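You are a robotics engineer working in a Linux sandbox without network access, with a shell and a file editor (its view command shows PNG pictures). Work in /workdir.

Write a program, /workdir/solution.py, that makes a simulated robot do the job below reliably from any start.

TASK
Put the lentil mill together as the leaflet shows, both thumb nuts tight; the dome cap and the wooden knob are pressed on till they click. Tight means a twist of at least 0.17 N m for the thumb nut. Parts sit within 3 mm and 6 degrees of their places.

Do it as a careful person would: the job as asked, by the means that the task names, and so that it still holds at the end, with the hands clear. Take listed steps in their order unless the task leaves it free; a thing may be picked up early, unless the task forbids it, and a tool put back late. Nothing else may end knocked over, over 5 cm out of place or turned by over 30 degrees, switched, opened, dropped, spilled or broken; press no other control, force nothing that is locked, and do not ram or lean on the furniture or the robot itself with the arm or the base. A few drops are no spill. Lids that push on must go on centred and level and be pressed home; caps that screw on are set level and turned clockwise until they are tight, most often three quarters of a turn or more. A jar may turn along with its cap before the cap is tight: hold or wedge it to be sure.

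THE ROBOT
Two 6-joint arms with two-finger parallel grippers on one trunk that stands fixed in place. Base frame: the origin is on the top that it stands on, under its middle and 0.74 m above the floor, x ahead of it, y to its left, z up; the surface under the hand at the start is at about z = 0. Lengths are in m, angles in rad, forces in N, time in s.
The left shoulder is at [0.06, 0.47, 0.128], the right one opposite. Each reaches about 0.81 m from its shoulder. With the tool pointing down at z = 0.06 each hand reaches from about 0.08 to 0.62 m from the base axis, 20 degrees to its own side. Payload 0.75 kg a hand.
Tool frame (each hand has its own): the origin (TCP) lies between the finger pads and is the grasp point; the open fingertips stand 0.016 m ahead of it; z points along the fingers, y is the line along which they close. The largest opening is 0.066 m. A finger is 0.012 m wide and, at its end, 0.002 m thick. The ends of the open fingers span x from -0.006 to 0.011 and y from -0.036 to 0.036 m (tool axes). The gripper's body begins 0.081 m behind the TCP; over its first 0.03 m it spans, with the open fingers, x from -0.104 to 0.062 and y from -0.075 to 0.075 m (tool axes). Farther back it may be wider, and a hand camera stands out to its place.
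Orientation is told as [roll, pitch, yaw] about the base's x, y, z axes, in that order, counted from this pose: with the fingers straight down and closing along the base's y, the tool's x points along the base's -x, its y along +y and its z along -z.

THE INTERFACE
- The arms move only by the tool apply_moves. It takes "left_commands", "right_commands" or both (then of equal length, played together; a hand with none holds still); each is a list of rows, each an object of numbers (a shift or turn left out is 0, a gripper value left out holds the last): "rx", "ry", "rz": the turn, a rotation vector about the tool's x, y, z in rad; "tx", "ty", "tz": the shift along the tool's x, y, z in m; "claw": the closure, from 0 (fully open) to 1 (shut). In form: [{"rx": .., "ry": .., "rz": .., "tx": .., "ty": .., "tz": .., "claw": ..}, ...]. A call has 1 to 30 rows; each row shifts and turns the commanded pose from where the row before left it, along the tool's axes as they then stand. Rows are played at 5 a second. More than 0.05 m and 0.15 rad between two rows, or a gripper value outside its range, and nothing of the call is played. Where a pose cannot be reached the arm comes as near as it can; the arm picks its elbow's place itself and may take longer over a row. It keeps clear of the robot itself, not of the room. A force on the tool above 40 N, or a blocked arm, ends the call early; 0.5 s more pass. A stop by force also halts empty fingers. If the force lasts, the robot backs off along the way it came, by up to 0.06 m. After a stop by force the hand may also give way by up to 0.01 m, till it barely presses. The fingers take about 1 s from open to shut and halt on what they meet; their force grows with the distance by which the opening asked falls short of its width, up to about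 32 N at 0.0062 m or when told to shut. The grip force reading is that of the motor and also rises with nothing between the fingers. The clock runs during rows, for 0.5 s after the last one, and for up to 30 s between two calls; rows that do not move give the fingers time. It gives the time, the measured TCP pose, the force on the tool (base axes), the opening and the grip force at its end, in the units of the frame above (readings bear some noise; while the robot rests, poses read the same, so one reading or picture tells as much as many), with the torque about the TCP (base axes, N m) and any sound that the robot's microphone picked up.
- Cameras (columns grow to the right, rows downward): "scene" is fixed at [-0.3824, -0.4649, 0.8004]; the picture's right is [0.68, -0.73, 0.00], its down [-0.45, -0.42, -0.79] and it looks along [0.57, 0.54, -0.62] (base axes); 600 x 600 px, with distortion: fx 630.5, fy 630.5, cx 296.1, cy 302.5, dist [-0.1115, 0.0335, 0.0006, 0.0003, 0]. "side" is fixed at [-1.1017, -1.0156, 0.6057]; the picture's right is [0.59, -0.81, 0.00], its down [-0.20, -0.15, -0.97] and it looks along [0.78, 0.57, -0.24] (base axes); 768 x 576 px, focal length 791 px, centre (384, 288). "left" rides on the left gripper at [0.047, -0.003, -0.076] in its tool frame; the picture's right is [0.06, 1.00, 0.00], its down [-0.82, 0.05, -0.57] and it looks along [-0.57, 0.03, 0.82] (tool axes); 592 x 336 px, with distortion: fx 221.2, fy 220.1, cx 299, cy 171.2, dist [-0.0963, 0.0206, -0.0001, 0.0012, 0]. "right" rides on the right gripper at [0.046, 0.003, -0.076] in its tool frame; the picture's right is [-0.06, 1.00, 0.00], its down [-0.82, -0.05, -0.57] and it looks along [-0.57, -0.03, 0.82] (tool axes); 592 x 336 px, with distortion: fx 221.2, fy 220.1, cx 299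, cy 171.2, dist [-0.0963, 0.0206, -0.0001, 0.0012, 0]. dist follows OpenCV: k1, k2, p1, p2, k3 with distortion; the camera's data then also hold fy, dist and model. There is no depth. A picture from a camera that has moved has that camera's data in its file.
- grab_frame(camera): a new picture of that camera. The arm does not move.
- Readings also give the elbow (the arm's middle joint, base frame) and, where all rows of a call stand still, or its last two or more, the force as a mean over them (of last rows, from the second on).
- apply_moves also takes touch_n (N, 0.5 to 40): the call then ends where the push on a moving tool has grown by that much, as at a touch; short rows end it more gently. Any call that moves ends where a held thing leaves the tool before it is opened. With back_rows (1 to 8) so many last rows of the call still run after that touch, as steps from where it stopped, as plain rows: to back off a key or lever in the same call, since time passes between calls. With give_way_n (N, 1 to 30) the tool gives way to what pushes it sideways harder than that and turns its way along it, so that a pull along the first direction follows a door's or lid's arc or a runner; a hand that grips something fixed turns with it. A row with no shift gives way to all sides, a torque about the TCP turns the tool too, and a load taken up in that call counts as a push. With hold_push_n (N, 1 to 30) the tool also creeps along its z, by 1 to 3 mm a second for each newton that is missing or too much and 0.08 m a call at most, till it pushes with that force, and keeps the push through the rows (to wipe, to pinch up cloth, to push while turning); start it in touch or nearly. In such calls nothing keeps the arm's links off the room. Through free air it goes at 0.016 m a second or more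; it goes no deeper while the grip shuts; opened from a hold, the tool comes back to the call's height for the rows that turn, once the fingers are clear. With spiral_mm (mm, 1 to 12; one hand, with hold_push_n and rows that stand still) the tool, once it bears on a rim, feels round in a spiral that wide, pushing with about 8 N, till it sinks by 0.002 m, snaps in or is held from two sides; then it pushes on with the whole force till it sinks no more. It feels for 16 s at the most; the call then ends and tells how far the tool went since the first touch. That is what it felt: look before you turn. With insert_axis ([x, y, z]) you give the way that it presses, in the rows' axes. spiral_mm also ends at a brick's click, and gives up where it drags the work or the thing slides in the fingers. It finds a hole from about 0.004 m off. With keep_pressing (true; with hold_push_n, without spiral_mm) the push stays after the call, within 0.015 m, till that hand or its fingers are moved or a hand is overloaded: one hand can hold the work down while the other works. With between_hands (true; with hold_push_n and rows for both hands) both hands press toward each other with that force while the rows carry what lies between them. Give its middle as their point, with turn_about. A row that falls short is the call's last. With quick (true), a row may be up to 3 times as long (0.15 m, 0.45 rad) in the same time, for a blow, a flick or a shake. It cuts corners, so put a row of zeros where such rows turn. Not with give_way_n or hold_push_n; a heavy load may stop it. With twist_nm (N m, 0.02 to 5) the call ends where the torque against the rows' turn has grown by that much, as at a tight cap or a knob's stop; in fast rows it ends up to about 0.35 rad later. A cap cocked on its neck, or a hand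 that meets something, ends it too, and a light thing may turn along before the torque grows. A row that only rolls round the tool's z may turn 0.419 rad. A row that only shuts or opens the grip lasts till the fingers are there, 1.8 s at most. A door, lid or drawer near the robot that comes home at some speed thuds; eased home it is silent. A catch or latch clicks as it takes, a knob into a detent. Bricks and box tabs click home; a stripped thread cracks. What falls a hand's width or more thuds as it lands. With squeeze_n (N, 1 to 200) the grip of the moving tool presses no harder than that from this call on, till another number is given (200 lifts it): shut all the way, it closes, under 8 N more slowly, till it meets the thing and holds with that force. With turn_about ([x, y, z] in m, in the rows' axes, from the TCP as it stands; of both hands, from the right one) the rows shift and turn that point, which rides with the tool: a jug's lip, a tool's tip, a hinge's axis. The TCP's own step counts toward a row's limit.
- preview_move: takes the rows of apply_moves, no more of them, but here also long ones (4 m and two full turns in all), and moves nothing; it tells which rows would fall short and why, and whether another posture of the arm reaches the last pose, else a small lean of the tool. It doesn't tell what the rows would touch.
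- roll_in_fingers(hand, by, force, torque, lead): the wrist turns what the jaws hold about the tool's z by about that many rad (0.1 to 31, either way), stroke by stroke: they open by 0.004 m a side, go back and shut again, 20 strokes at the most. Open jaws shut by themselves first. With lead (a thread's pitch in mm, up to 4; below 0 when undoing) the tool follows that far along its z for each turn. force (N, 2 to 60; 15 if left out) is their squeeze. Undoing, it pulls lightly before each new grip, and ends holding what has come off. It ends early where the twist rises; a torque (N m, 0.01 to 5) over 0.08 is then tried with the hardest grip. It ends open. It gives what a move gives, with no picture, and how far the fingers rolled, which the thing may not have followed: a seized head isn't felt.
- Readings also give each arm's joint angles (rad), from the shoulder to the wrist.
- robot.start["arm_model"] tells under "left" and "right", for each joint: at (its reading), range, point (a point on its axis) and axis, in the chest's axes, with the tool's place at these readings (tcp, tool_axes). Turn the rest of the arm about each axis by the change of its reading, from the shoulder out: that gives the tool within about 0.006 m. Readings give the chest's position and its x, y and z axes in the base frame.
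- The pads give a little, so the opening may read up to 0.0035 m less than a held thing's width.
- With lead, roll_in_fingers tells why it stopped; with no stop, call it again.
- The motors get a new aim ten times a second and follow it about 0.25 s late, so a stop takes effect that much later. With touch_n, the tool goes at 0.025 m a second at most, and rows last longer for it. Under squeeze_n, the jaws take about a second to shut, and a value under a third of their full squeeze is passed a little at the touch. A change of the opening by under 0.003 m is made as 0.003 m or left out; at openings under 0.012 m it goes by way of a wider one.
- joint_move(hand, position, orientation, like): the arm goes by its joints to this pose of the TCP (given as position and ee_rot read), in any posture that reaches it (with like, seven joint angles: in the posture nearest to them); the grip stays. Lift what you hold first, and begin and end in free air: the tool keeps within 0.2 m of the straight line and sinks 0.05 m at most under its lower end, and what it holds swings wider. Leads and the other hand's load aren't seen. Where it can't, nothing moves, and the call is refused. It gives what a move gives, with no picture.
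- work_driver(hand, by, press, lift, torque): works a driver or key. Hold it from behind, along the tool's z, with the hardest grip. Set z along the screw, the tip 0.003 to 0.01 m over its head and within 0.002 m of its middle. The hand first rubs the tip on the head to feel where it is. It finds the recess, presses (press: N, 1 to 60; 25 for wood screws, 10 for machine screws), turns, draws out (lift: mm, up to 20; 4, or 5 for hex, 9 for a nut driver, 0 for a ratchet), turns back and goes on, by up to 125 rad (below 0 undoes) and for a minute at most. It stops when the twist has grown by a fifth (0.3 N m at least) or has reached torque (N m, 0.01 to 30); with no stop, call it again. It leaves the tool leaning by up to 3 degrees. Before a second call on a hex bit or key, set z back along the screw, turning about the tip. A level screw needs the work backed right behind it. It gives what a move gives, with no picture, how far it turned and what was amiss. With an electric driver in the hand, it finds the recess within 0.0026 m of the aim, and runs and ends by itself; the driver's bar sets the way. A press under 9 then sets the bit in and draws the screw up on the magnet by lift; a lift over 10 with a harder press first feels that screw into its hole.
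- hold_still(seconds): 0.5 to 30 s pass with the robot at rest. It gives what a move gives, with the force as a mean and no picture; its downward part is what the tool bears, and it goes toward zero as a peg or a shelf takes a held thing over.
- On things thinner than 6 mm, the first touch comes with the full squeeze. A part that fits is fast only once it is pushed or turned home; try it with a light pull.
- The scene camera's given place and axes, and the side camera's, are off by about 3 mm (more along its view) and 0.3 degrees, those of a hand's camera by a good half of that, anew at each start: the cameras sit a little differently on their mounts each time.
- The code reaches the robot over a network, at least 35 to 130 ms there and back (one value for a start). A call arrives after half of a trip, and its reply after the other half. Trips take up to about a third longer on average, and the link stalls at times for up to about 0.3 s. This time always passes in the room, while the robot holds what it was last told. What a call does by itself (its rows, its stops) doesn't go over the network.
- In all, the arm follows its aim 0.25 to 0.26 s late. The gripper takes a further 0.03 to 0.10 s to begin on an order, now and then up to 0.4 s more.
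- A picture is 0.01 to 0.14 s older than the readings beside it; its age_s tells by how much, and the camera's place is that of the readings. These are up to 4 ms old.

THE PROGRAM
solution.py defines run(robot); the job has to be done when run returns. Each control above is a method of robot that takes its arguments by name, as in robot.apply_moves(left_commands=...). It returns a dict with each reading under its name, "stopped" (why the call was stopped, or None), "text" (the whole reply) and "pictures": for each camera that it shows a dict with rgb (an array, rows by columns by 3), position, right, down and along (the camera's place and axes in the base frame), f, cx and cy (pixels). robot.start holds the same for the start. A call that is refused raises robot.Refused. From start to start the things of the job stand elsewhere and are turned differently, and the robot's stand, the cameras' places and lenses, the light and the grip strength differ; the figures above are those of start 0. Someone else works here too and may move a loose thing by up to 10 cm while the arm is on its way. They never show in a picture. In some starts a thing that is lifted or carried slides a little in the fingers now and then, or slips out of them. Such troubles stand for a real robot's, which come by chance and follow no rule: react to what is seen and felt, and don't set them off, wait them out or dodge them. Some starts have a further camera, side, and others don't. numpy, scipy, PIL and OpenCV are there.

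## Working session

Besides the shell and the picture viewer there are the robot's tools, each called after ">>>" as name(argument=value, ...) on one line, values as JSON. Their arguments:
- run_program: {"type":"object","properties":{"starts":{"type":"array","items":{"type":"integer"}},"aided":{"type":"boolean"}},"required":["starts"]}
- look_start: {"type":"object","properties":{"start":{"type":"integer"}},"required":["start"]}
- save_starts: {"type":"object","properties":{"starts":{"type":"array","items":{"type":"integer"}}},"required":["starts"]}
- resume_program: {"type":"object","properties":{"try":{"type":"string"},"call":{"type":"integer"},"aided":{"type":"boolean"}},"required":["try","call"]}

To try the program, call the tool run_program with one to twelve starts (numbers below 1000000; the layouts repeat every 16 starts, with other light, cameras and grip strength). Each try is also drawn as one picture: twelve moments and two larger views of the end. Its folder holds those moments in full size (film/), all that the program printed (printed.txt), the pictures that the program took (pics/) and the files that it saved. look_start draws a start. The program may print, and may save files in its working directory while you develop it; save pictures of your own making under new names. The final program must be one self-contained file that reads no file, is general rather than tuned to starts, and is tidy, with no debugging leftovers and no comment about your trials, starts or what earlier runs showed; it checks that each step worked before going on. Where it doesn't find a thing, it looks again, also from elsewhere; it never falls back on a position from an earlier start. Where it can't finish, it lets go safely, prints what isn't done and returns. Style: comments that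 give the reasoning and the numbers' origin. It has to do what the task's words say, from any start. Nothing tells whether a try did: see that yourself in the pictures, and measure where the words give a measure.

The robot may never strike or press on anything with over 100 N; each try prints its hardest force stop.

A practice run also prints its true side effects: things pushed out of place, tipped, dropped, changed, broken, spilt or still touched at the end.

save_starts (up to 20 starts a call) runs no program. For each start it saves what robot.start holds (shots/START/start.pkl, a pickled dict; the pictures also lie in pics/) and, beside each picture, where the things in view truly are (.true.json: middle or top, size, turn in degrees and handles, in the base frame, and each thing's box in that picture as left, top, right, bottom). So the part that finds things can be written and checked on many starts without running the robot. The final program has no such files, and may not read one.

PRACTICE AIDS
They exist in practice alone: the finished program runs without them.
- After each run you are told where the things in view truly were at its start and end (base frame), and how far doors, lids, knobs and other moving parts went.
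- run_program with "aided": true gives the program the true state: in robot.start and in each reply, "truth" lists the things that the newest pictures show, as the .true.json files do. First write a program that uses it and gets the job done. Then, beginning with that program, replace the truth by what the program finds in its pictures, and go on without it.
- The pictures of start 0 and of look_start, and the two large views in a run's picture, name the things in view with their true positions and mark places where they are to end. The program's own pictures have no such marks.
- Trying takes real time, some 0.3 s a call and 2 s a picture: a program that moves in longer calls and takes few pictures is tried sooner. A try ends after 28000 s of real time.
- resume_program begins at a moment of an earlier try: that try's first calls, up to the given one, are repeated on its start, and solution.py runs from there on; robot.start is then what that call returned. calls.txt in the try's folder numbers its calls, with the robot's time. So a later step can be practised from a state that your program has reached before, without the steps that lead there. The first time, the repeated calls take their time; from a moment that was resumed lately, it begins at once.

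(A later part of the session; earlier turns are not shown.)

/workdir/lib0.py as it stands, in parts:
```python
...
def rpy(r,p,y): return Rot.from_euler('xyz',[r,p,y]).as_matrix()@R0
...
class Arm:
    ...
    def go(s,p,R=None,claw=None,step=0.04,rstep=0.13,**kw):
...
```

>>> run_program(starts=[1], aided=true)

```text
start 1: the program ran to its end; ended at 15 s after 23 calls; force stops 0; side effects: none; picture: runs/002_start1/film.png
truly, at the start (base frame, m): flour drawer middle [0.366, 0.301, 0.019], turned -83.0 degrees; spindle middle [0.416, -0.093, 0.059], turned -100.0 degrees; cone burr middle [0.396, -0.167, 0.01], turned 67.0 degrees; ring burr middle [0.181, -0.051, 0.01], turned -142.0 degrees; hopper middle [0.371, 0.438, 0.018], turned 14.0 degrees; spacer collar middle [0.225, 0.045, 0.005], turned -36.0 degrees; mill crank middle [0.283, -0.086, 0.013], turned 12.0 degrees; thumb nut middle [0.204, 0.242, 0.008], turned 60.0 degrees; thumb nut middle [0.195, 0.146, 0.008], turned -59.0 degrees; dome cap middle [0.143, -0.131, 0.007], turned -61.0 degrees; wooden knob middle [0.263, -0.221, 0.015], turned -156.0 degrees; spindle block middle [0.416, -0.093, 0.009], turned -100.0 degrees; mill leaflet middle [0.587, 0.139, 0.133], turned -91.0 degrees; red tape gun middle [0.364, -0.365, 0.029], turned 0.0 degrees
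truly, at the end (base frame, m): flour drawer middle [0.366, 0.301, 0.019], turned -83.0 degrees; spindle middle [0.416, -0.093, 0.059], turned -100.0 degrees; cone burr middle [0.396, -0.167, 0.01], turned 67.0 degrees; ring burr middle [0.181, -0.051, 0.01], turned -142.0 degrees; hopper middle [0.371, 0.438, 0.018], turned 14.0 degrees; spacer collar middle [0.225, 0.045, 0.005], turned -36.0 degrees; mill crank middle [0.283, -0.086, 0.013], turned 12.0 degrees; thumb nut middle [0.204, 0.242, 0.008], turned 60.0 degrees; thumb nut middle [0.195, 0.146, 0.008], turned -59.0 degrees; dome cap middle [0.143, -0.131, 0.007], turned -61.0 degrees; wooden knob middle [0.263, -0.221, 0.015], turned -156.0 degrees; mill leaflet middle [0.587, 0.139, 0.133], turned -91.0 degrees; red tape gun middle [0.364, -0.365, 0.029], turned 0.0 degrees; mung bean box middle [0.308, -0.491, 0.02], turned -88.0 degrees; red pepper tin middle [0.232, -0.491, 0.02], turned -90.0 degrees; wheat box middle [0.382, -0.491, 0.02], turned -92.0 degrees
 'yaw': 0.0, 'tilt': 0, 'foot_top_z': [0.0, 0.058], 'handles': [[0.27, -0.382, 0.029]]}]
right go [ 0.3  -0.35  0.3 ] err mm [ 1.6 -1.  -1.1] deg [ 0.29 -0.12 -0.4 ] F [4.5, 2.3, 3.3] None
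left go [0.35 0.2  0.25] err mm [ 1.1  0.  -2.6] deg [0.27 0.92 0.05] F [5.6, -6.2, 2.8] None
time: 3.5
left_position: [0.3511, 0.2, 0.2474]
left_ee_rot: [0.005, -0.384, -0.001]
left_wrist_force: [5.6, -6.2, 2.8]
left_torque: [0.01, 0.1, -0.06]
left_opening: 0.0661
left_finger_force: 0.0
left_joint angles: [0.895, -0.044, 0.0, 1.606, -0.305, 1.346, 0.927]
left_elbow: [0.089, 0.4341, 0.4299]
right_position: [0.3007, -0.351, 0.2989]
right_ee_rot: [0.009, 0.002, -0.004]
right_wrist_force: [4.9, 3.8, 3.3]
right_torque: [0.01, -0.09, -0.14]
right_opening: 0.0661
right_finger_force: 0.0
right_joint angles: [0.452, -0.278, 0.0, 1.627, 0.009, 1.789, 0.457]
right_elbow: [0.038, -0.481, 0.433]
left joints allow a turn about the tool's z of: [3.84, -2.094]
chest position: [0.0001, 0.0, 0.128]
chest axes: [[1.0, 0.0, 0.0], [0.0, 1.0, 0.0], [0.0, 0.0, 1.0]]
dict_keys(['stopped', 'text', 'time', 'left_position', 'left_ee_rot', 'left_wrist_force', 'left_torque', 'left_opening', 'left_finger_force', 'left_joint angles', 'left_elbow', 'right_position', 'right_ee_rot', 'right_wrist_force', 'right_torque', 'right_opening', 'right_finger_force', 'right_joint angles', 'right_elbow', "left joints allow a turn about the tool's z of", 'chest position', 'chest axes', 'truth', 'pictures']) dict_keys([])
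taken
left go [0.53 0.28 0.21] err mm [-2.6  1.4 -2.6] deg [-0.17  0.57  0.47] F [-8.9, 4.4, -3.5] None
left go [0.53 0.2  0.21] err mm [-2.5  0.1 -1.6] deg [-0.11  0.57 -0.03] F [-10.3, 7.2, -4.6] None
left go [0.53 0.12 0.21] err mm [-0.7  0.9 -2.4] deg [0.22 0.8  0.3 ] F [-6.6, 4.6, -0.8] None
left go [0.53 0.04 0.21] err mm [ 0.3 80.3  0. ] deg [-0.11  0.29  0.37] F [-2.6, 1.8, 0.5] None
left go [0.53 0.   0.21] err mm [-9.000e-01  1.185e+02 -1.000e-01] deg [-0.22  0.4   0.1 ] F [-2.0, 2.5, 1.5] None
left go [0.49 0.   0.14] err mm [ -0.8 115.6 -12.8] deg [ 0.5   1.2  -0.14] F [11.5, -10.1, 0.6] None
left go [0.49 0.04 0.14] err mm [  0.3 115.6 -11.4] deg [0.27 0.86 0.31] F [9.2, -7.9, 1.2] None
left go [0.49 0.12 0.14] err mm [  1.  114.3  -8.9] deg [-0.11  0.92  0.14] F [8.2, -5.4, -0.8] None
left go [0.49 0.2  0.14] err mm [ -0.2 115.   -8.5] deg [-0.39  0.97  0.06] F [9.5, -3.9, -0.2] None
left go [0.49 0.28 0.14] err mm [ -0.7 114.8  -8.5] deg [-0.77  0.97  0.06] F [10.1, -2.5, 0.2] None
```

```bash
cd /workdir; ls runs/002_start1 runs/002_start1/pics | head -60; cat runs/002_start1/calls.txt | cut -c1-250; python3 -c "
import cv2,numpy as np,glob
fs=sorted(glob.glob('runs/002_start1/pics/*left.png'));print(fs)
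ims=[cv2.imread(f)[::-1,::-1] for f in fs[-11:]]+[np.zeros((336,592,3),np.uint8)]
cv2.imwrite('tmp/a.png',np.vstack([np.hstack(ims[i:i+3]) for i in range(0,12,3)]))"
```

```text
runs/002_start1:
calls.txt
film
film.png
log.pkl
pics
printed.txt
solution.py

runs/002_start1/pics:
000_left.json
000_left.png
000_right.json
000_right.png
000_scene.json
000_scene.png
000_side.json
000_side.png
003_left.json
003_left.png
006_left.json
006_left.png
008_left.json
008_left.png
010_left.json
010_left.png
012_left.json
012_left.png
014_left.json
014_left.png
017_left.json
017_left.png
019_left.json
019_left.png
021_left.json
021_left.png
023_left.json
023_left.png
025_left.json
025_left.png
1 2.2 s apply_moves
2 3.5 s apply_moves
3 3.6 s grab_frame
4 5.3 s apply_moves
5 5.4 s grab_frame
6 6.5 s apply_moves
7 6.6 s grab_frame
8 7.7 s apply_moves
9 7.8 s grab_frame
10 8.5 s apply_moves
11 8.6 s grab_frame
12 9.3 s apply_moves
13 9.4 s grab_frame
14 10.6 s apply_moves
15 10.8 s grab_frame
16 11.5 s apply_moves
17 11.6 s grab_frame
18 12.5 s apply_moves
19 12.6 s grab_frame
20 13.7 s apply_moves
21 13.8 s grab_frame
22 14.9 s apply_moves
23 15.0 s grab_frame
['runs/002_start1/pics/000_left.png', 'runs/002_start1/pics/003_left.png', 'runs/002_start1/pics/006_left.png', 'runs/002_start1/pics/008_left.png', 'runs/002_start1/pics/010_left.png', 'runs/002_start1/pics/012_left.png', 'runs/002_start1/pics/014_left.png', 'runs/002_start1/pics/017_left.png', 'runs/002_start1/pics/019_left.png', 'runs/002_start1/pics/021_left.png', 'runs/002_start1/pics/023_left.png', 'runs/002_start1/pics/025_left.png']
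```

View /workdir/tmp/a.png

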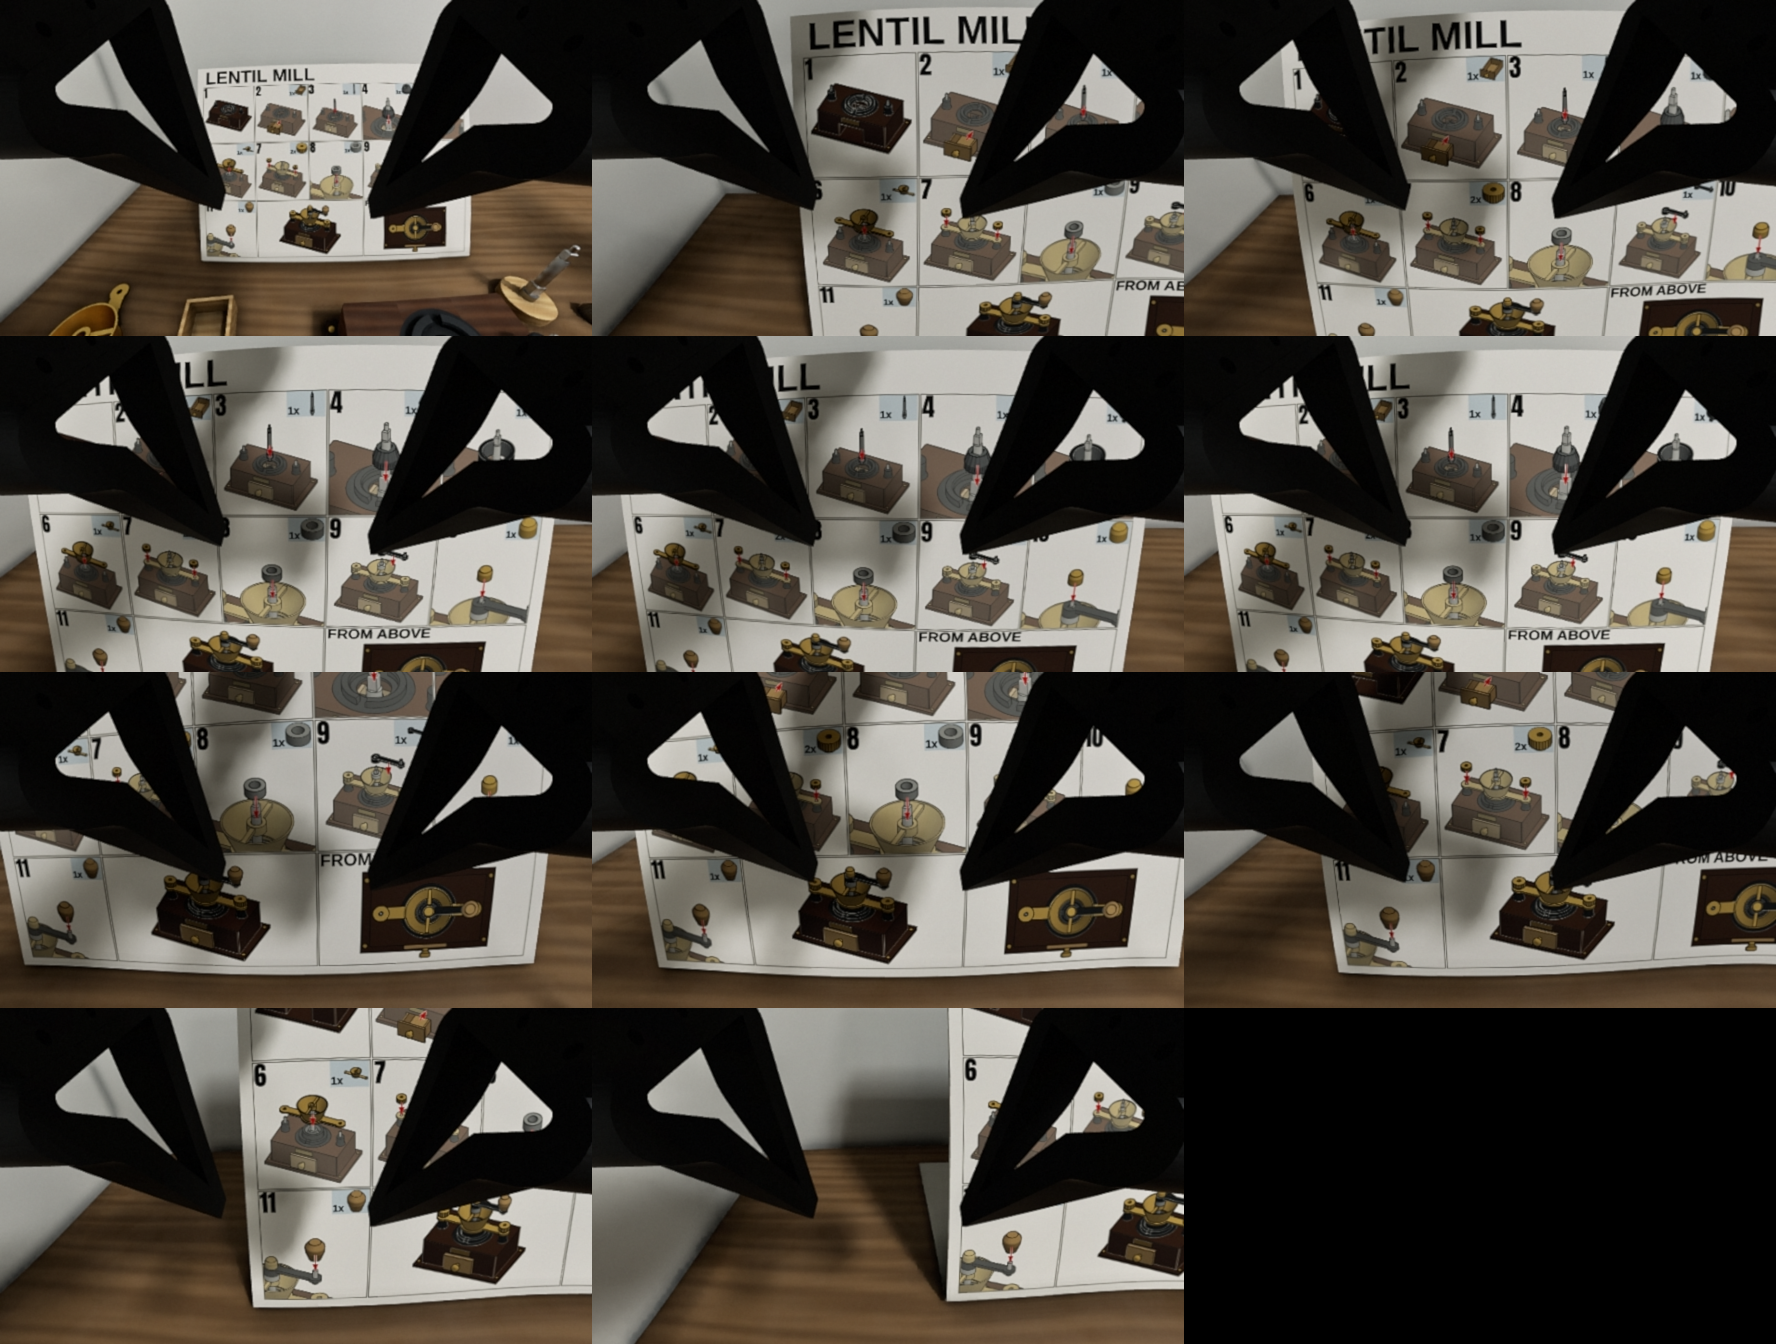

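```bash
cd /workdir; python3 -c "
import cv2,numpy as np,glob
def L(n): return cv2.imread(f'runs/002_start1/pics/{n:03d}_left.png')[::-1,::-1]
def c(n,x,y,w=130,h=110):
    im=L(n)[y:y+h,x:x+w].astype(np.float32)/255
    im=(im**0.7*255*1.1).clip(0,255).astype(np.uint8)
    return cv2.resize(im,(w*3,h*3),interpolation=cv2.INTER_CUBIC)
a=[c(6,205,60),c(8,210,65),c(10,215,65),c(10,320,65),c(10,435,65),c(23,255,70),c(21,245,70),c(17,195,75),c(10,315,190),c(10,425,195),c(25,255,210),c(17,145,185),c(17,362,180),c(19,370,185),c(19,200,185),c(21,300,190)]
cv2.imwrite('tmp/a.png',np.vstack([np.hstack(a[i:i+4]) for i in range(0,16,4)]))"
```

```text
(no output)
```

View /workdir/tmp/a.png

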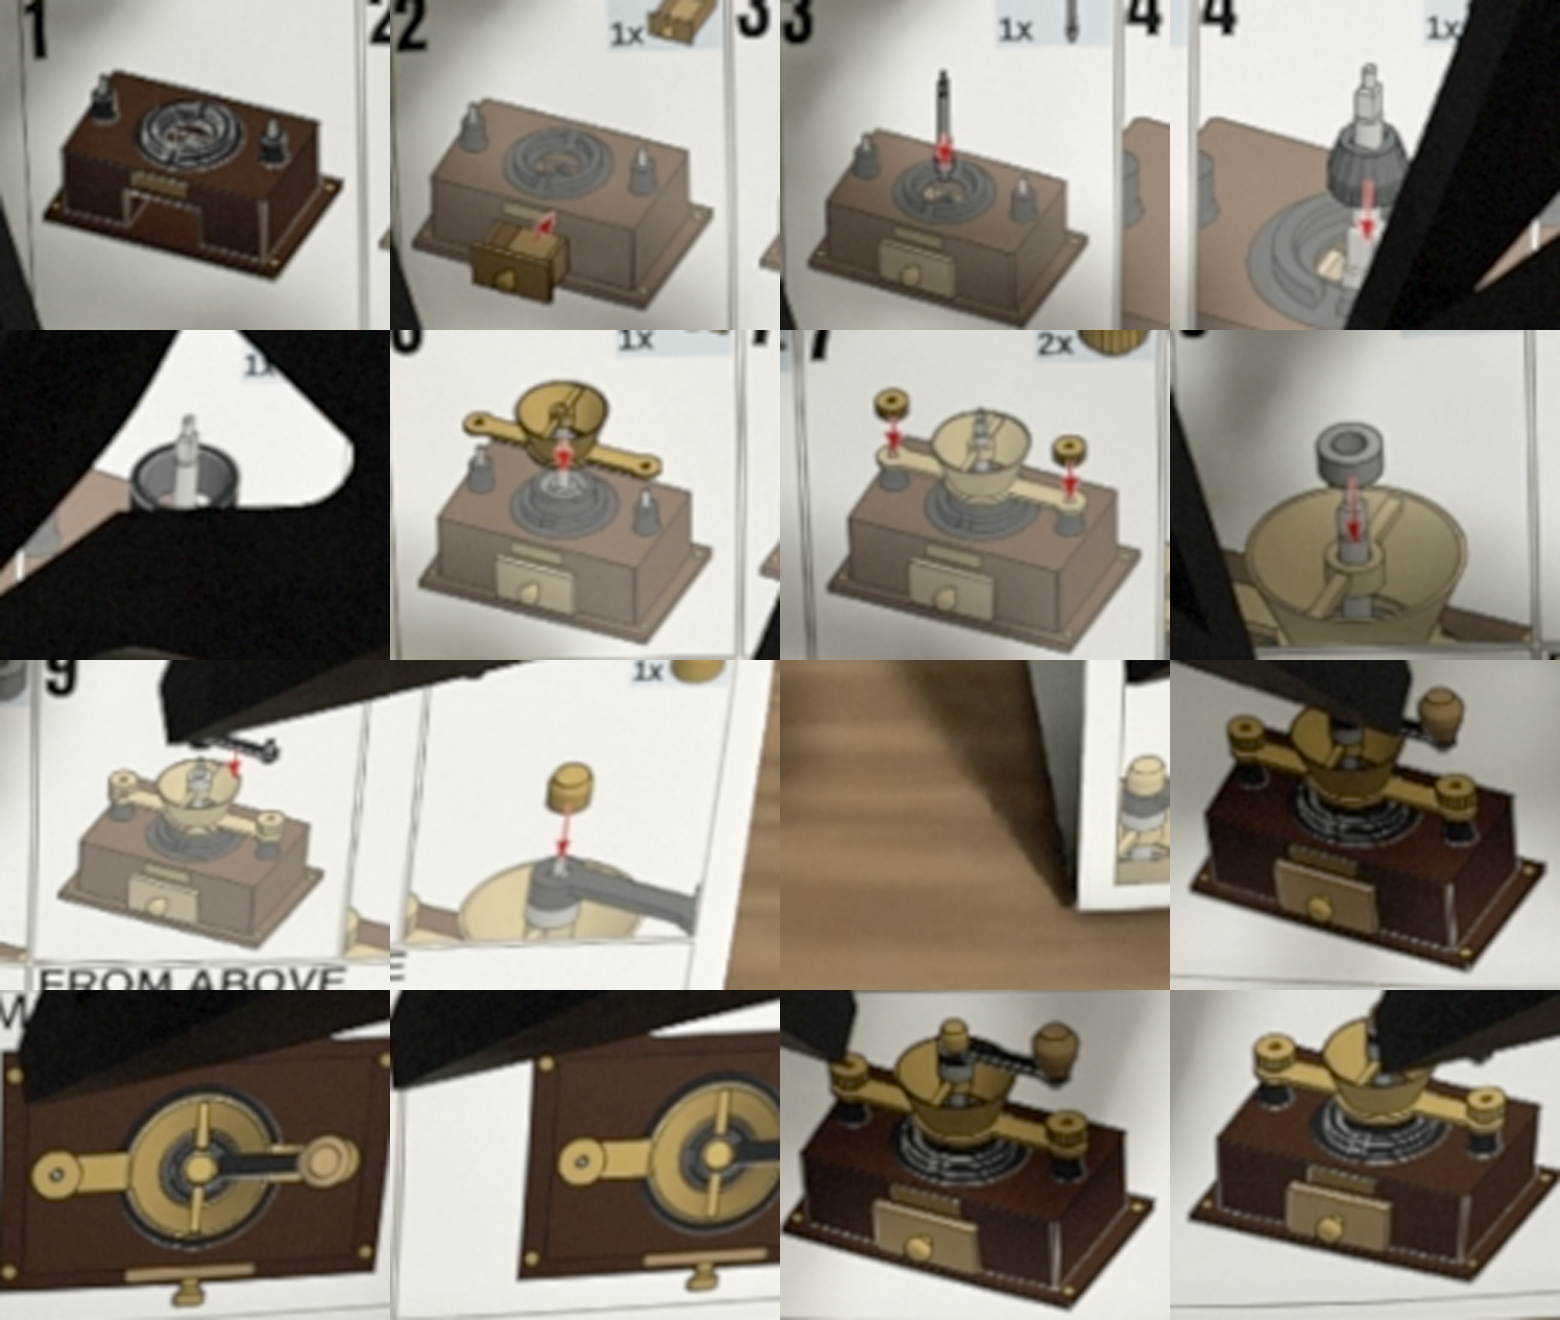

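```bash
cd /workdir; cat > e2.py <<'E'
def run(robot):
    L=Arm(robot,'left');Rr=Arm(robot,'right')
    T={}
    for t in robot.start['truth']: T.setdefault(t['name'],[]).append(t)
    log=[]
    def shot(a,tag):
        r=robot.grab_frame(camera=a.h);log.append((tag,a.h,a.last,r))
    def orbit(a,c,tag,z,yaws,pitch=0.0,off=0.0):
        for y in yaws:
            R=rpy(0,pitch,y)
            p=np.array([c[0],c[1],z])+off*np.array([np.cos(y),np.sin(y),0])
            if np.linalg.norm(p[:2]-a.p[:2])>0.07:
                a.go([a.p[0],a.p[1],max(0.16,a.p[2])]);a.go([p[0],p[1],max(z,0.16)],R)
            a.go(p,R);shot(a,tag)
    Rr.go([0.3,-0.3,0.25],rpy(0,0,0))
    M=[0.37,0.09]
    orbit(L,M,'mill',0.16,[0,-0.8,-1.6,0.8])
    orbit(L,M,'mill',0.11,[0.8,0,-0.8,-1.6])
    orbit(L,M,'milltop',0.11,[-1.2,0],pitch=0.5,off=-0.03)
    orbit(L,[0.26,0.09],'millfront',0.06,[0],pitch=-0.4)
    for n,z in (('flour drawer',0.065),('hopper',0.065),('thumb nut',0.035),('spacer collar',0.03)):
        orbit(L,T[n][0]['centre'],n,z,[-1.5,-0.5,0.5])
    L.go([0.25,0.05,0.2]);L.go([0.3,0.35,0.25],rpy(0,0,0))
    for n,z in (('ring burr',0.04),('dome cap',0.035),('wooden knob',0.05),('mill crank',0.045),('cone burr',0.04),('spindle',0.135)):
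        orbit(Rr,T[n][0]['centre'],n,z,[0,0.8,1.6])
    c=T['spindle'][0]['centre']
    for z in (0.11,0.07,0.045):
        orbit(Rr,c,'spindle',z,[0.8],off=-0.035,pitch=-0.5)
    pickle.dump(log,open('log.pkl','wb'))
E
cat lib0.py e2.py > solution.py
cat > mill_xy.py <<'E'
import pickle,numpy as np,cv2
d=pickle.load(open('shots/1/start.pkl','rb'))['pictures']['scene']
def ray(p,u,v):
    K=np.array([[p['f'],0,p['cx']],[0,p.get('fy',p['f']),p['cy']],[0,0,1]])
    x,y=cv2.undistortPoints(np.array([[[u,v]]],float),K,np.array(p['dist']))[0,0]
    return x*p['right']+y*p['down']+p['along']
r=ray(d,(699-450)/.75,234/.75);print(d['position']+r*(0.065-d['position'][2])/r[2])
E
python3 mill_xy.py
```

```text
[0.36228251 0.08404214 0.065     ]
```

```bash
cd /workdir; sed -i 's/M=\[0.37,0.09\]/M=[0.362,0.084]/' e2.py; cat lib0.py e2.py > solution.py
```

```text
(no output)
```

>>> run_program(starts=[1], aided=true)

```text
start 1: the program ran to its end; ended at 135 s after 115 calls; force stops 0; side effects: none; picture: runs/003_start1/film.png
truly, at the start (base frame, m): flour drawer middle [0.366, 0.301, 0.019], turned -83.0 degrees; spindle middle [0.416, -0.093, 0.059], turned -100.0 degrees; cone burr middle [0.396, -0.167, 0.01], turned 67.0 degrees; ring burr middle [0.181, -0.051, 0.01], turned -142.0 degrees; hopper middle [0.371, 0.438, 0.018], turned 14.0 degrees; spacer collar middle [0.225, 0.045, 0.005], turned -36.0 degrees; mill crank middle [0.283, -0.086, 0.013], turned 12.0 degrees; thumb nut middle [0.204, 0.242, 0.008], turned 60.0 degrees; thumb nut middle [0.195, 0.146, 0.008], turned -59.0 degrees; dome cap middle [0.143, -0.131, 0.007], turned -61.0 degrees; wooden knob middle [0.263, -0.221, 0.015], turned -156.0 degrees; spindle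 block middle [0.416, -0.093, 0.009], turned -100.0 degrees; mill leaflet middle [0.587, 0.139, 0.133], turned -91.0 degrees; red tape gun middle [0.364, -0.365, 0.029], turned 0.0 degrees
truly, at the end (base frame, m): flour drawer middle [0.366, 0.301, 0.019], turned -83.0 degrees; spindle middle [0.416, -0.093, 0.059], turned -100.0 degrees; cone burr middle [0.396, -0.167, 0.01], turned 67.0 degrees; ring burr middle [0.181, -0.051, 0.01], turned -142.0 degrees; hopper middle [0.371, 0.438, 0.018], turned 14.0 degrees; spacer collar middle [0.225, 0.045, 0.005], turned -36.0 degrees; mill crank middle [0.283, -0.086, 0.013], turned 12.0 degrees; thumb nut middle [0.204, 0.242, 0.008], turned 60.0 degrees; thumb nut middle [0.195, 0.146, 0.008], turned -59.0 degrees; dome cap middle [0.143, -0.131, 0.007], turned -61.0 degrees; wooden knob middle [0.263, -0.221, 0.015], turned -156.0 degrees; spindle block middle [0.416, -0.093, 0.009], turned -100.0 degrees; red tape gun middle [0.364, -0.365, 0.029], turned 0.0 degrees; mill leaflet middle [0.587, 0.139, 0.133], turned -91.0 degrees
.1, 0.6, 0.8] None
right go [ 0.143 -0.131  0.035] err mm [1.8 1.  4. ] deg [ 0.53 -0.67 -0.29] F [-0.4, -0.5, 1.2] None
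right go [ 0.143 -0.131  0.16 ] err mm [ 0.9 -2.  -8.3] deg [-0.79 -0.31 -0.17] F [0.0, 1.2, -4.3] None
right go [ 0.263 -0.221  0.16 ] err mm [-0.4  0.6 -0.2] deg [0.23 0.   0.8 ] F [4.6, 5.8, 1.0] None
right go [ 0.263 -0.221  0.05 ] err mm [1.2 2.3 7.4] deg [ 0.92 -0.51  0.41] F [1.0, 0.7, 2.8] None
right go [ 0.263 -0.221  0.05 ] err mm [0.7 1.5 4.4] deg [ 0.65 -0.48 -0.63] F [-0.5, -0.1, 1.1] None
right go [ 0.263 -0.221  0.05 ] err mm [0.3 1.  3.5] deg [ 0.58 -0.39 -0.35] F [0.4, 0.3, 0.6] None
right go [ 0.263 -0.221  0.16 ] err mm [-1.5 -1.3 -5.5] deg [-0.41  0.5  -0.29] F [-0.5, 0.6, -3.4] None
right go [ 0.283 -0.086  0.16 ] err mm [ 1.1 -4.4  1.7] deg [ 0.   -0.11  0.52] F [-4.3, -7.8, -2.9] None
right go [ 0.283 -0.086  0.045] err mm [ 2.6 -0.5  6.4] deg [ 0.63 -0.4   0.4 ] F [1.0, 0.0, 2.0] None
right go [ 0.283 -0.086  0.045] err mm [ 1.8 -1.4  3.2] deg [ 0.16 -0.32 -0.86] F [-0.4, -2.7, 0.9] None
right go [ 0.283 -0.086  0.045] err mm [ 2.2 -0.8  2.9] deg [ 0.3  -0.39 -0.69] F [1.4, 1.7, 1.5] None
right go [ 0.283 -0.086  0.16 ] err mm [ -0.2  -4.6 -12. ] deg [-0.86  0.21 -0.46] F [0.5, 0.6, -3.5] None
right go [ 0.396 -0.167  0.16 ] err mm [-3.8 -0.1  2.3] deg [0.11 0.17 0.8 ] F [-5.7, -5.1, -1.6] None
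right go [ 0.396 -0.167  0.04 ] err mm [0.  2.7 7.9] deg [ 0.69 -0.4   0.69] F [0.1, -1.3, 2.6] None
right go [ 0.396 -0.167  0.04 ] err mm [-0.4  2.5  4.1] deg [ 0.49 -0.07  0.06] F [-1.3, 0.6, 2.2] None
right go [ 0.396 -0.167  0.04 ] err mm [-0.3  2.4  3.9] deg [ 0.46 -0.1  -0.  ] F [-1.2, -0.1, 2.6] None
right go [ 0.396 -0.167  0.16 ] err mm [-1.9  0.4 -8. ] deg [-0.43  1.08  0.11] F [0.5, 2.1, -3.4] None
right go [ 0.416 -0.093  0.16 ] err mm [ 0.  -2.3  1.6] deg [0.11 0.11 0.4 ] F [-8.0, -8.6, -3.0] None
right go [ 0.416 -0.093  0.135] err mm [ 1.5 -0.4  5.2] deg [ 0.4  -0.11  0.29] F [2.7, 1.3, 2.6] None
right go [ 0.416 -0.093  0.135] err mm [ 1.5 -0.4  3.8] deg [ 0.33 -0.08 -0.23] F [-0.2, 0.0, 2.0] None
right go [ 0.416 -0.093  0.135] err mm [ 1.4 -0.3  3.3] deg [ 0.4  -0.05 -0.52] F [1.0, 0.0, 0.8] None
right go [ 0.3916 -0.1181  0.11  ] err mm [ 0.7 -0.4 -3.9] deg [-0.55  0.67  0.51] F [6.2, 5.2, -1.5] None
right go [ 0.3916 -0.1181  0.07  ] err mm [1.4 0.5 7. ] deg [ 0.4  -0.25  0.34] F [2.3, -0.6, 2.3] None
right go [ 0.3916 -0.1181  0.045 ] err mm [2.  1.6 7.4] deg [ 0.4  -0.25  0.34] F [0.8, 0.4, 3.2] None
```

```bash
cd /workdir; cat > vw.py <<'E'
import cv2,numpy as np,pickle
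def gam(im,g=0.55): return (((im.astype(np.float32)/255)**g)*255).clip(0,255).astype(np.uint8)
def grid(ims,n,f='tmp/a.png'):
    h=max(i.shape[0] for i in ims);w=max(i.shape[1] for i in ims)
    ims=[cv2.copyMakeBorder(i,0,h-i.shape[0],0,w-i.shape[1],cv2.BORDER_CONSTANT) for i in ims]
    while len(ims)%n: ims.append(np.zeros_like(ims[0]))
    cv2.imwrite(f,np.vstack([np.hstack(ims[i:i+n]) for i in range(0,len(ims),n)]))
def bgr(p): return np.ascontiguousarray(p['rgb'][:,:,::-1])
E
python3 -c "
from vw import *
log=pickle.load(open('runs/003_start1/log.pkl','rb'))
print([(i,l[0]) for i,l in enumerate(log)])
ims=[gam(bgr(l[3]['pictures'][l[1]]))[::-1,::-1] for l in log if l[0].startswith('mill') and l[0]!='mill crank']
grid(ims,3)
"
```

```text
[(0, 'mill'), (1, 'mill'), (2, 'mill'), (3, 'mill'), (4, 'mill'), (5, 'mill'), (6, 'mill'), (7, 'mill'), (8, 'milltop'), (9, 'milltop'), (10, 'millfront'), (11, 'flour drawer'), (12, 'flour drawer'), (13, 'flour drawer'), (14, 'hopper'), (15, 'hopper'), (16, 'hopper'), (17, 'thumb nut'), (18, 'thumb nut'), (19, 'thumb nut'), (20, 'spacer collar'), (21, 'spacer collar'), (22, 'spacer collar'), (23, 'ring burr'), (24, 'ring burr'), (25, 'ring burr'), (26, 'dome cap'), (27, 'dome cap'), (28, 'dome cap'), (29, 'wooden knob'), (30, 'wooden knob'), (31, 'wooden knob'), (32, 'mill crank'), (33, 'mill crank'), (34, 'mill crank'), (35, 'cone burr'), (36, 'cone burr'), (37, 'cone burr'), (38, 'spindle'), (39, 'spindle'), (40, 'spindle'), (41, 'spindle'), (42, 'spindle'), (43, 'spindle')]
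```

View /workdir/tmp/a.png

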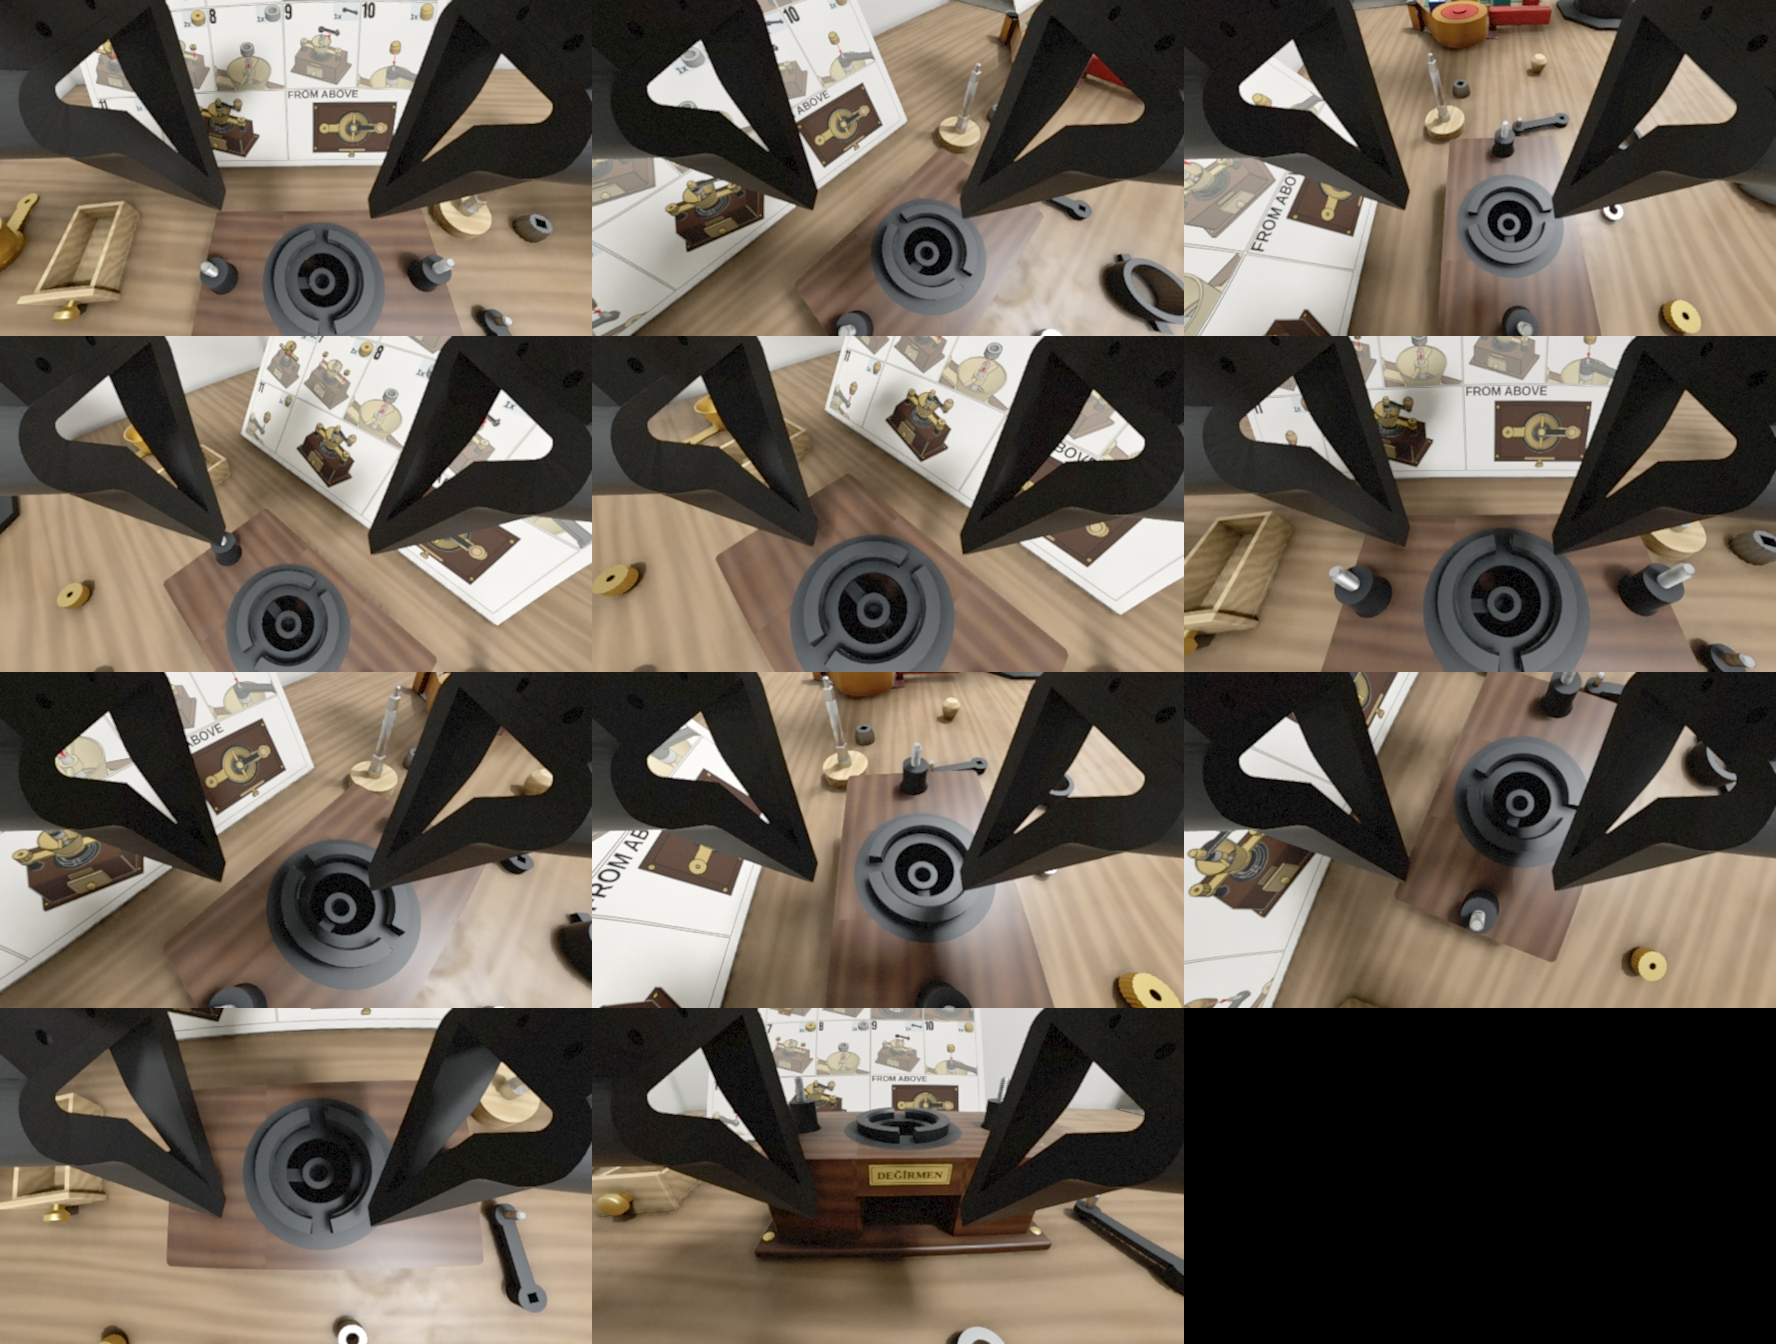

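```bash
cd /workdir; python3 -c "
from vw import *
log=pickle.load(open('runs/003_start1/log.pkl','rb'))
ims=[cv2.resize(gam(bgr(l[3]['pictures'][l[1]]),0.6)[::-1,::-1][166:336,200:400],None,fx=1.5,fy=1.5,interpolation=cv2.INTER_CUBIC) for l in log[17:41]]
grid(ims,6)
ims=[gam(bgr(l[3]['pictures'][l[1]]),0.7)[::-1,::-1] for l in log[11:17]+log[41:]]
grid(ims,3,'tmp/b.png')
"
```

```text
(no output)
```

View /workdir/tmp/a.png

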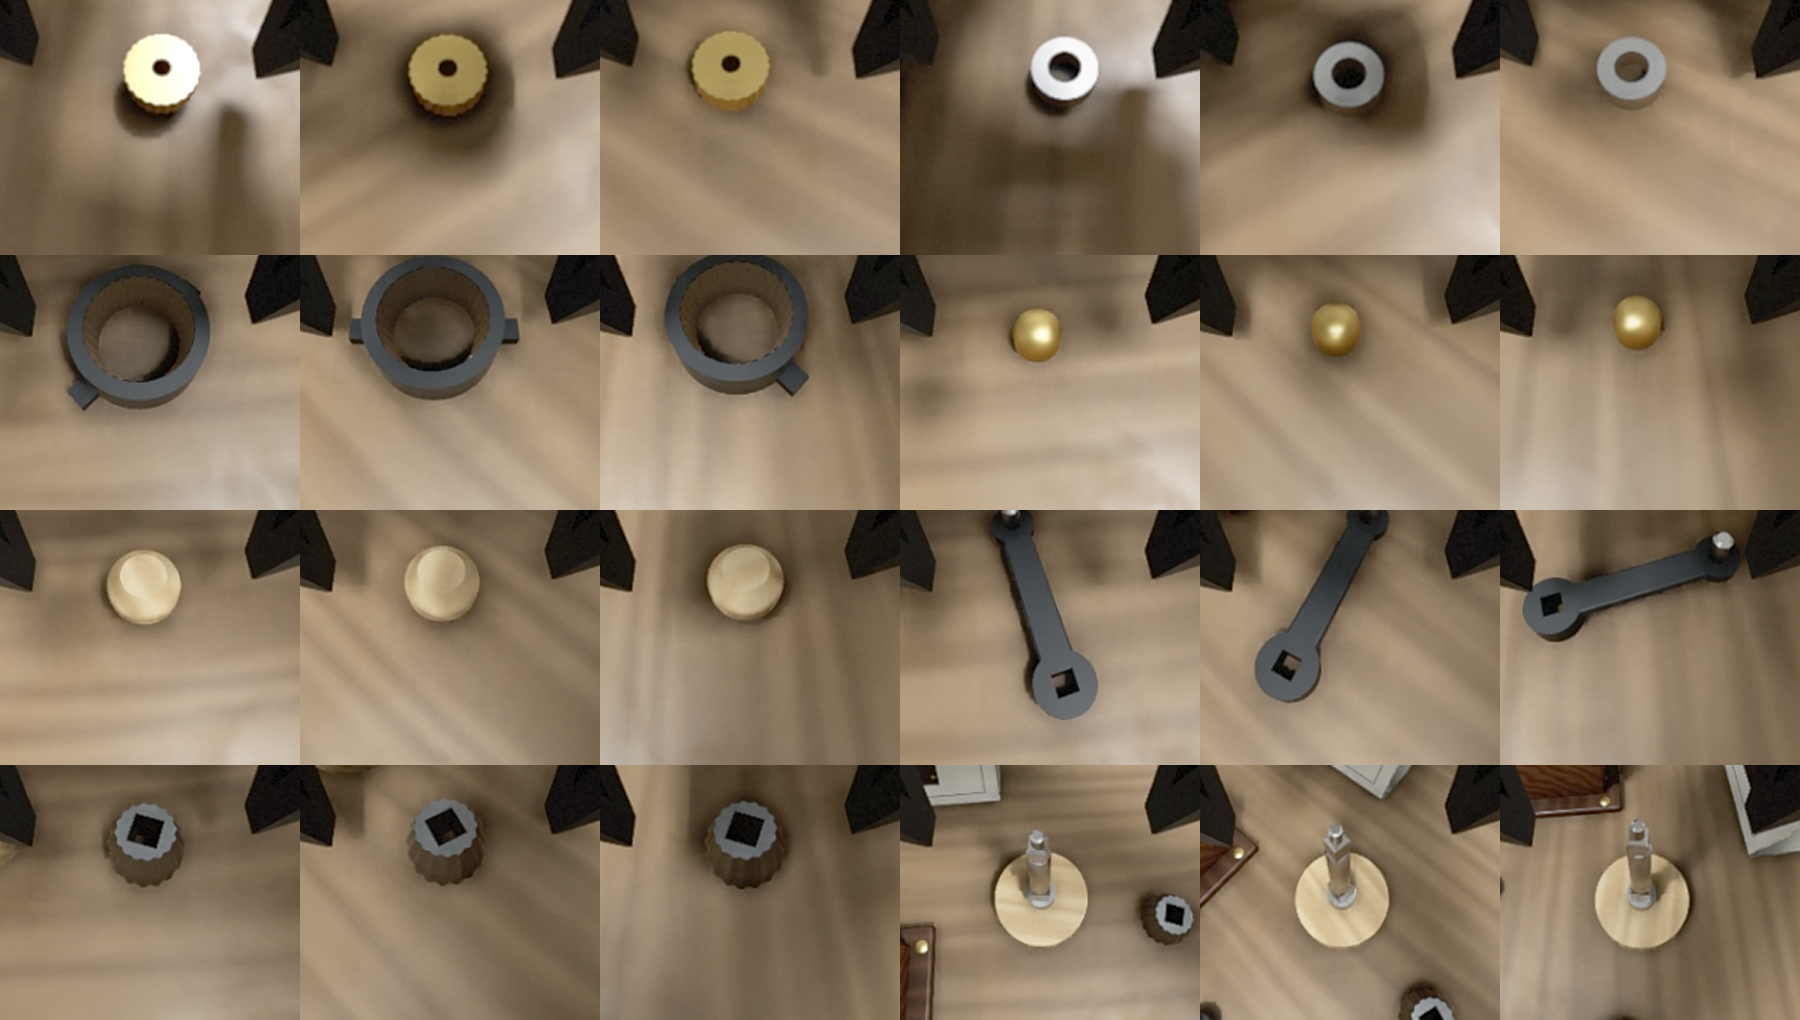

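View /workdir/tmp/b.png

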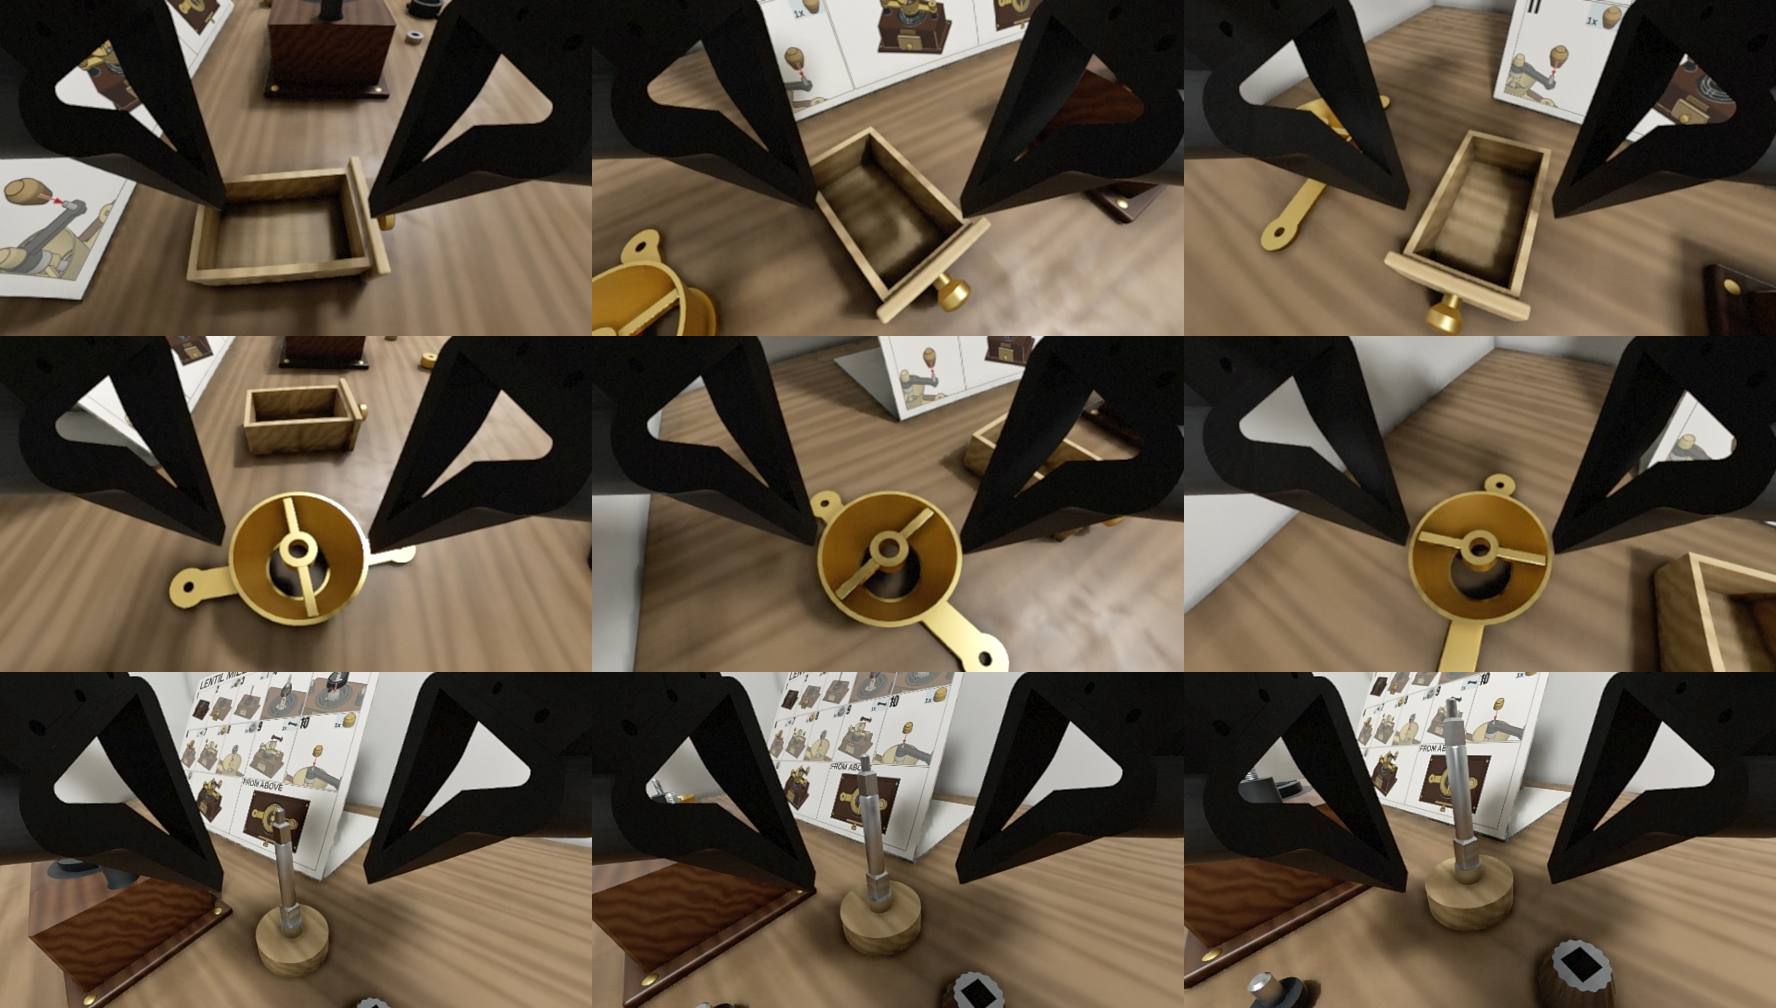

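```bash
cd /workdir; python3 -c "
from vw import *
log=pickle.load(open('runs/003_start1/log.pkl','rb'))
def c(i,x,y,w,h,k,g=0.5): 
    l=log[i];return cv2.resize(gam(bgr(l[3]['pictures'][l[1]]),g)[::-1,::-1][y:y+h,x:x+w],None,fx=k,fy=k,interpolation=cv2.INTER_CUBIC)
grid([c(7,240,70,200,200,3),c(5,130,136,200,200,3),c(10,220,60,200,200,3),c(43,170,10,200,200,3,0.7),c(42,180,70,200,200,3,0.7),c(10,140,60,200,200,3)],3)
"
```

```text
(no output)
```

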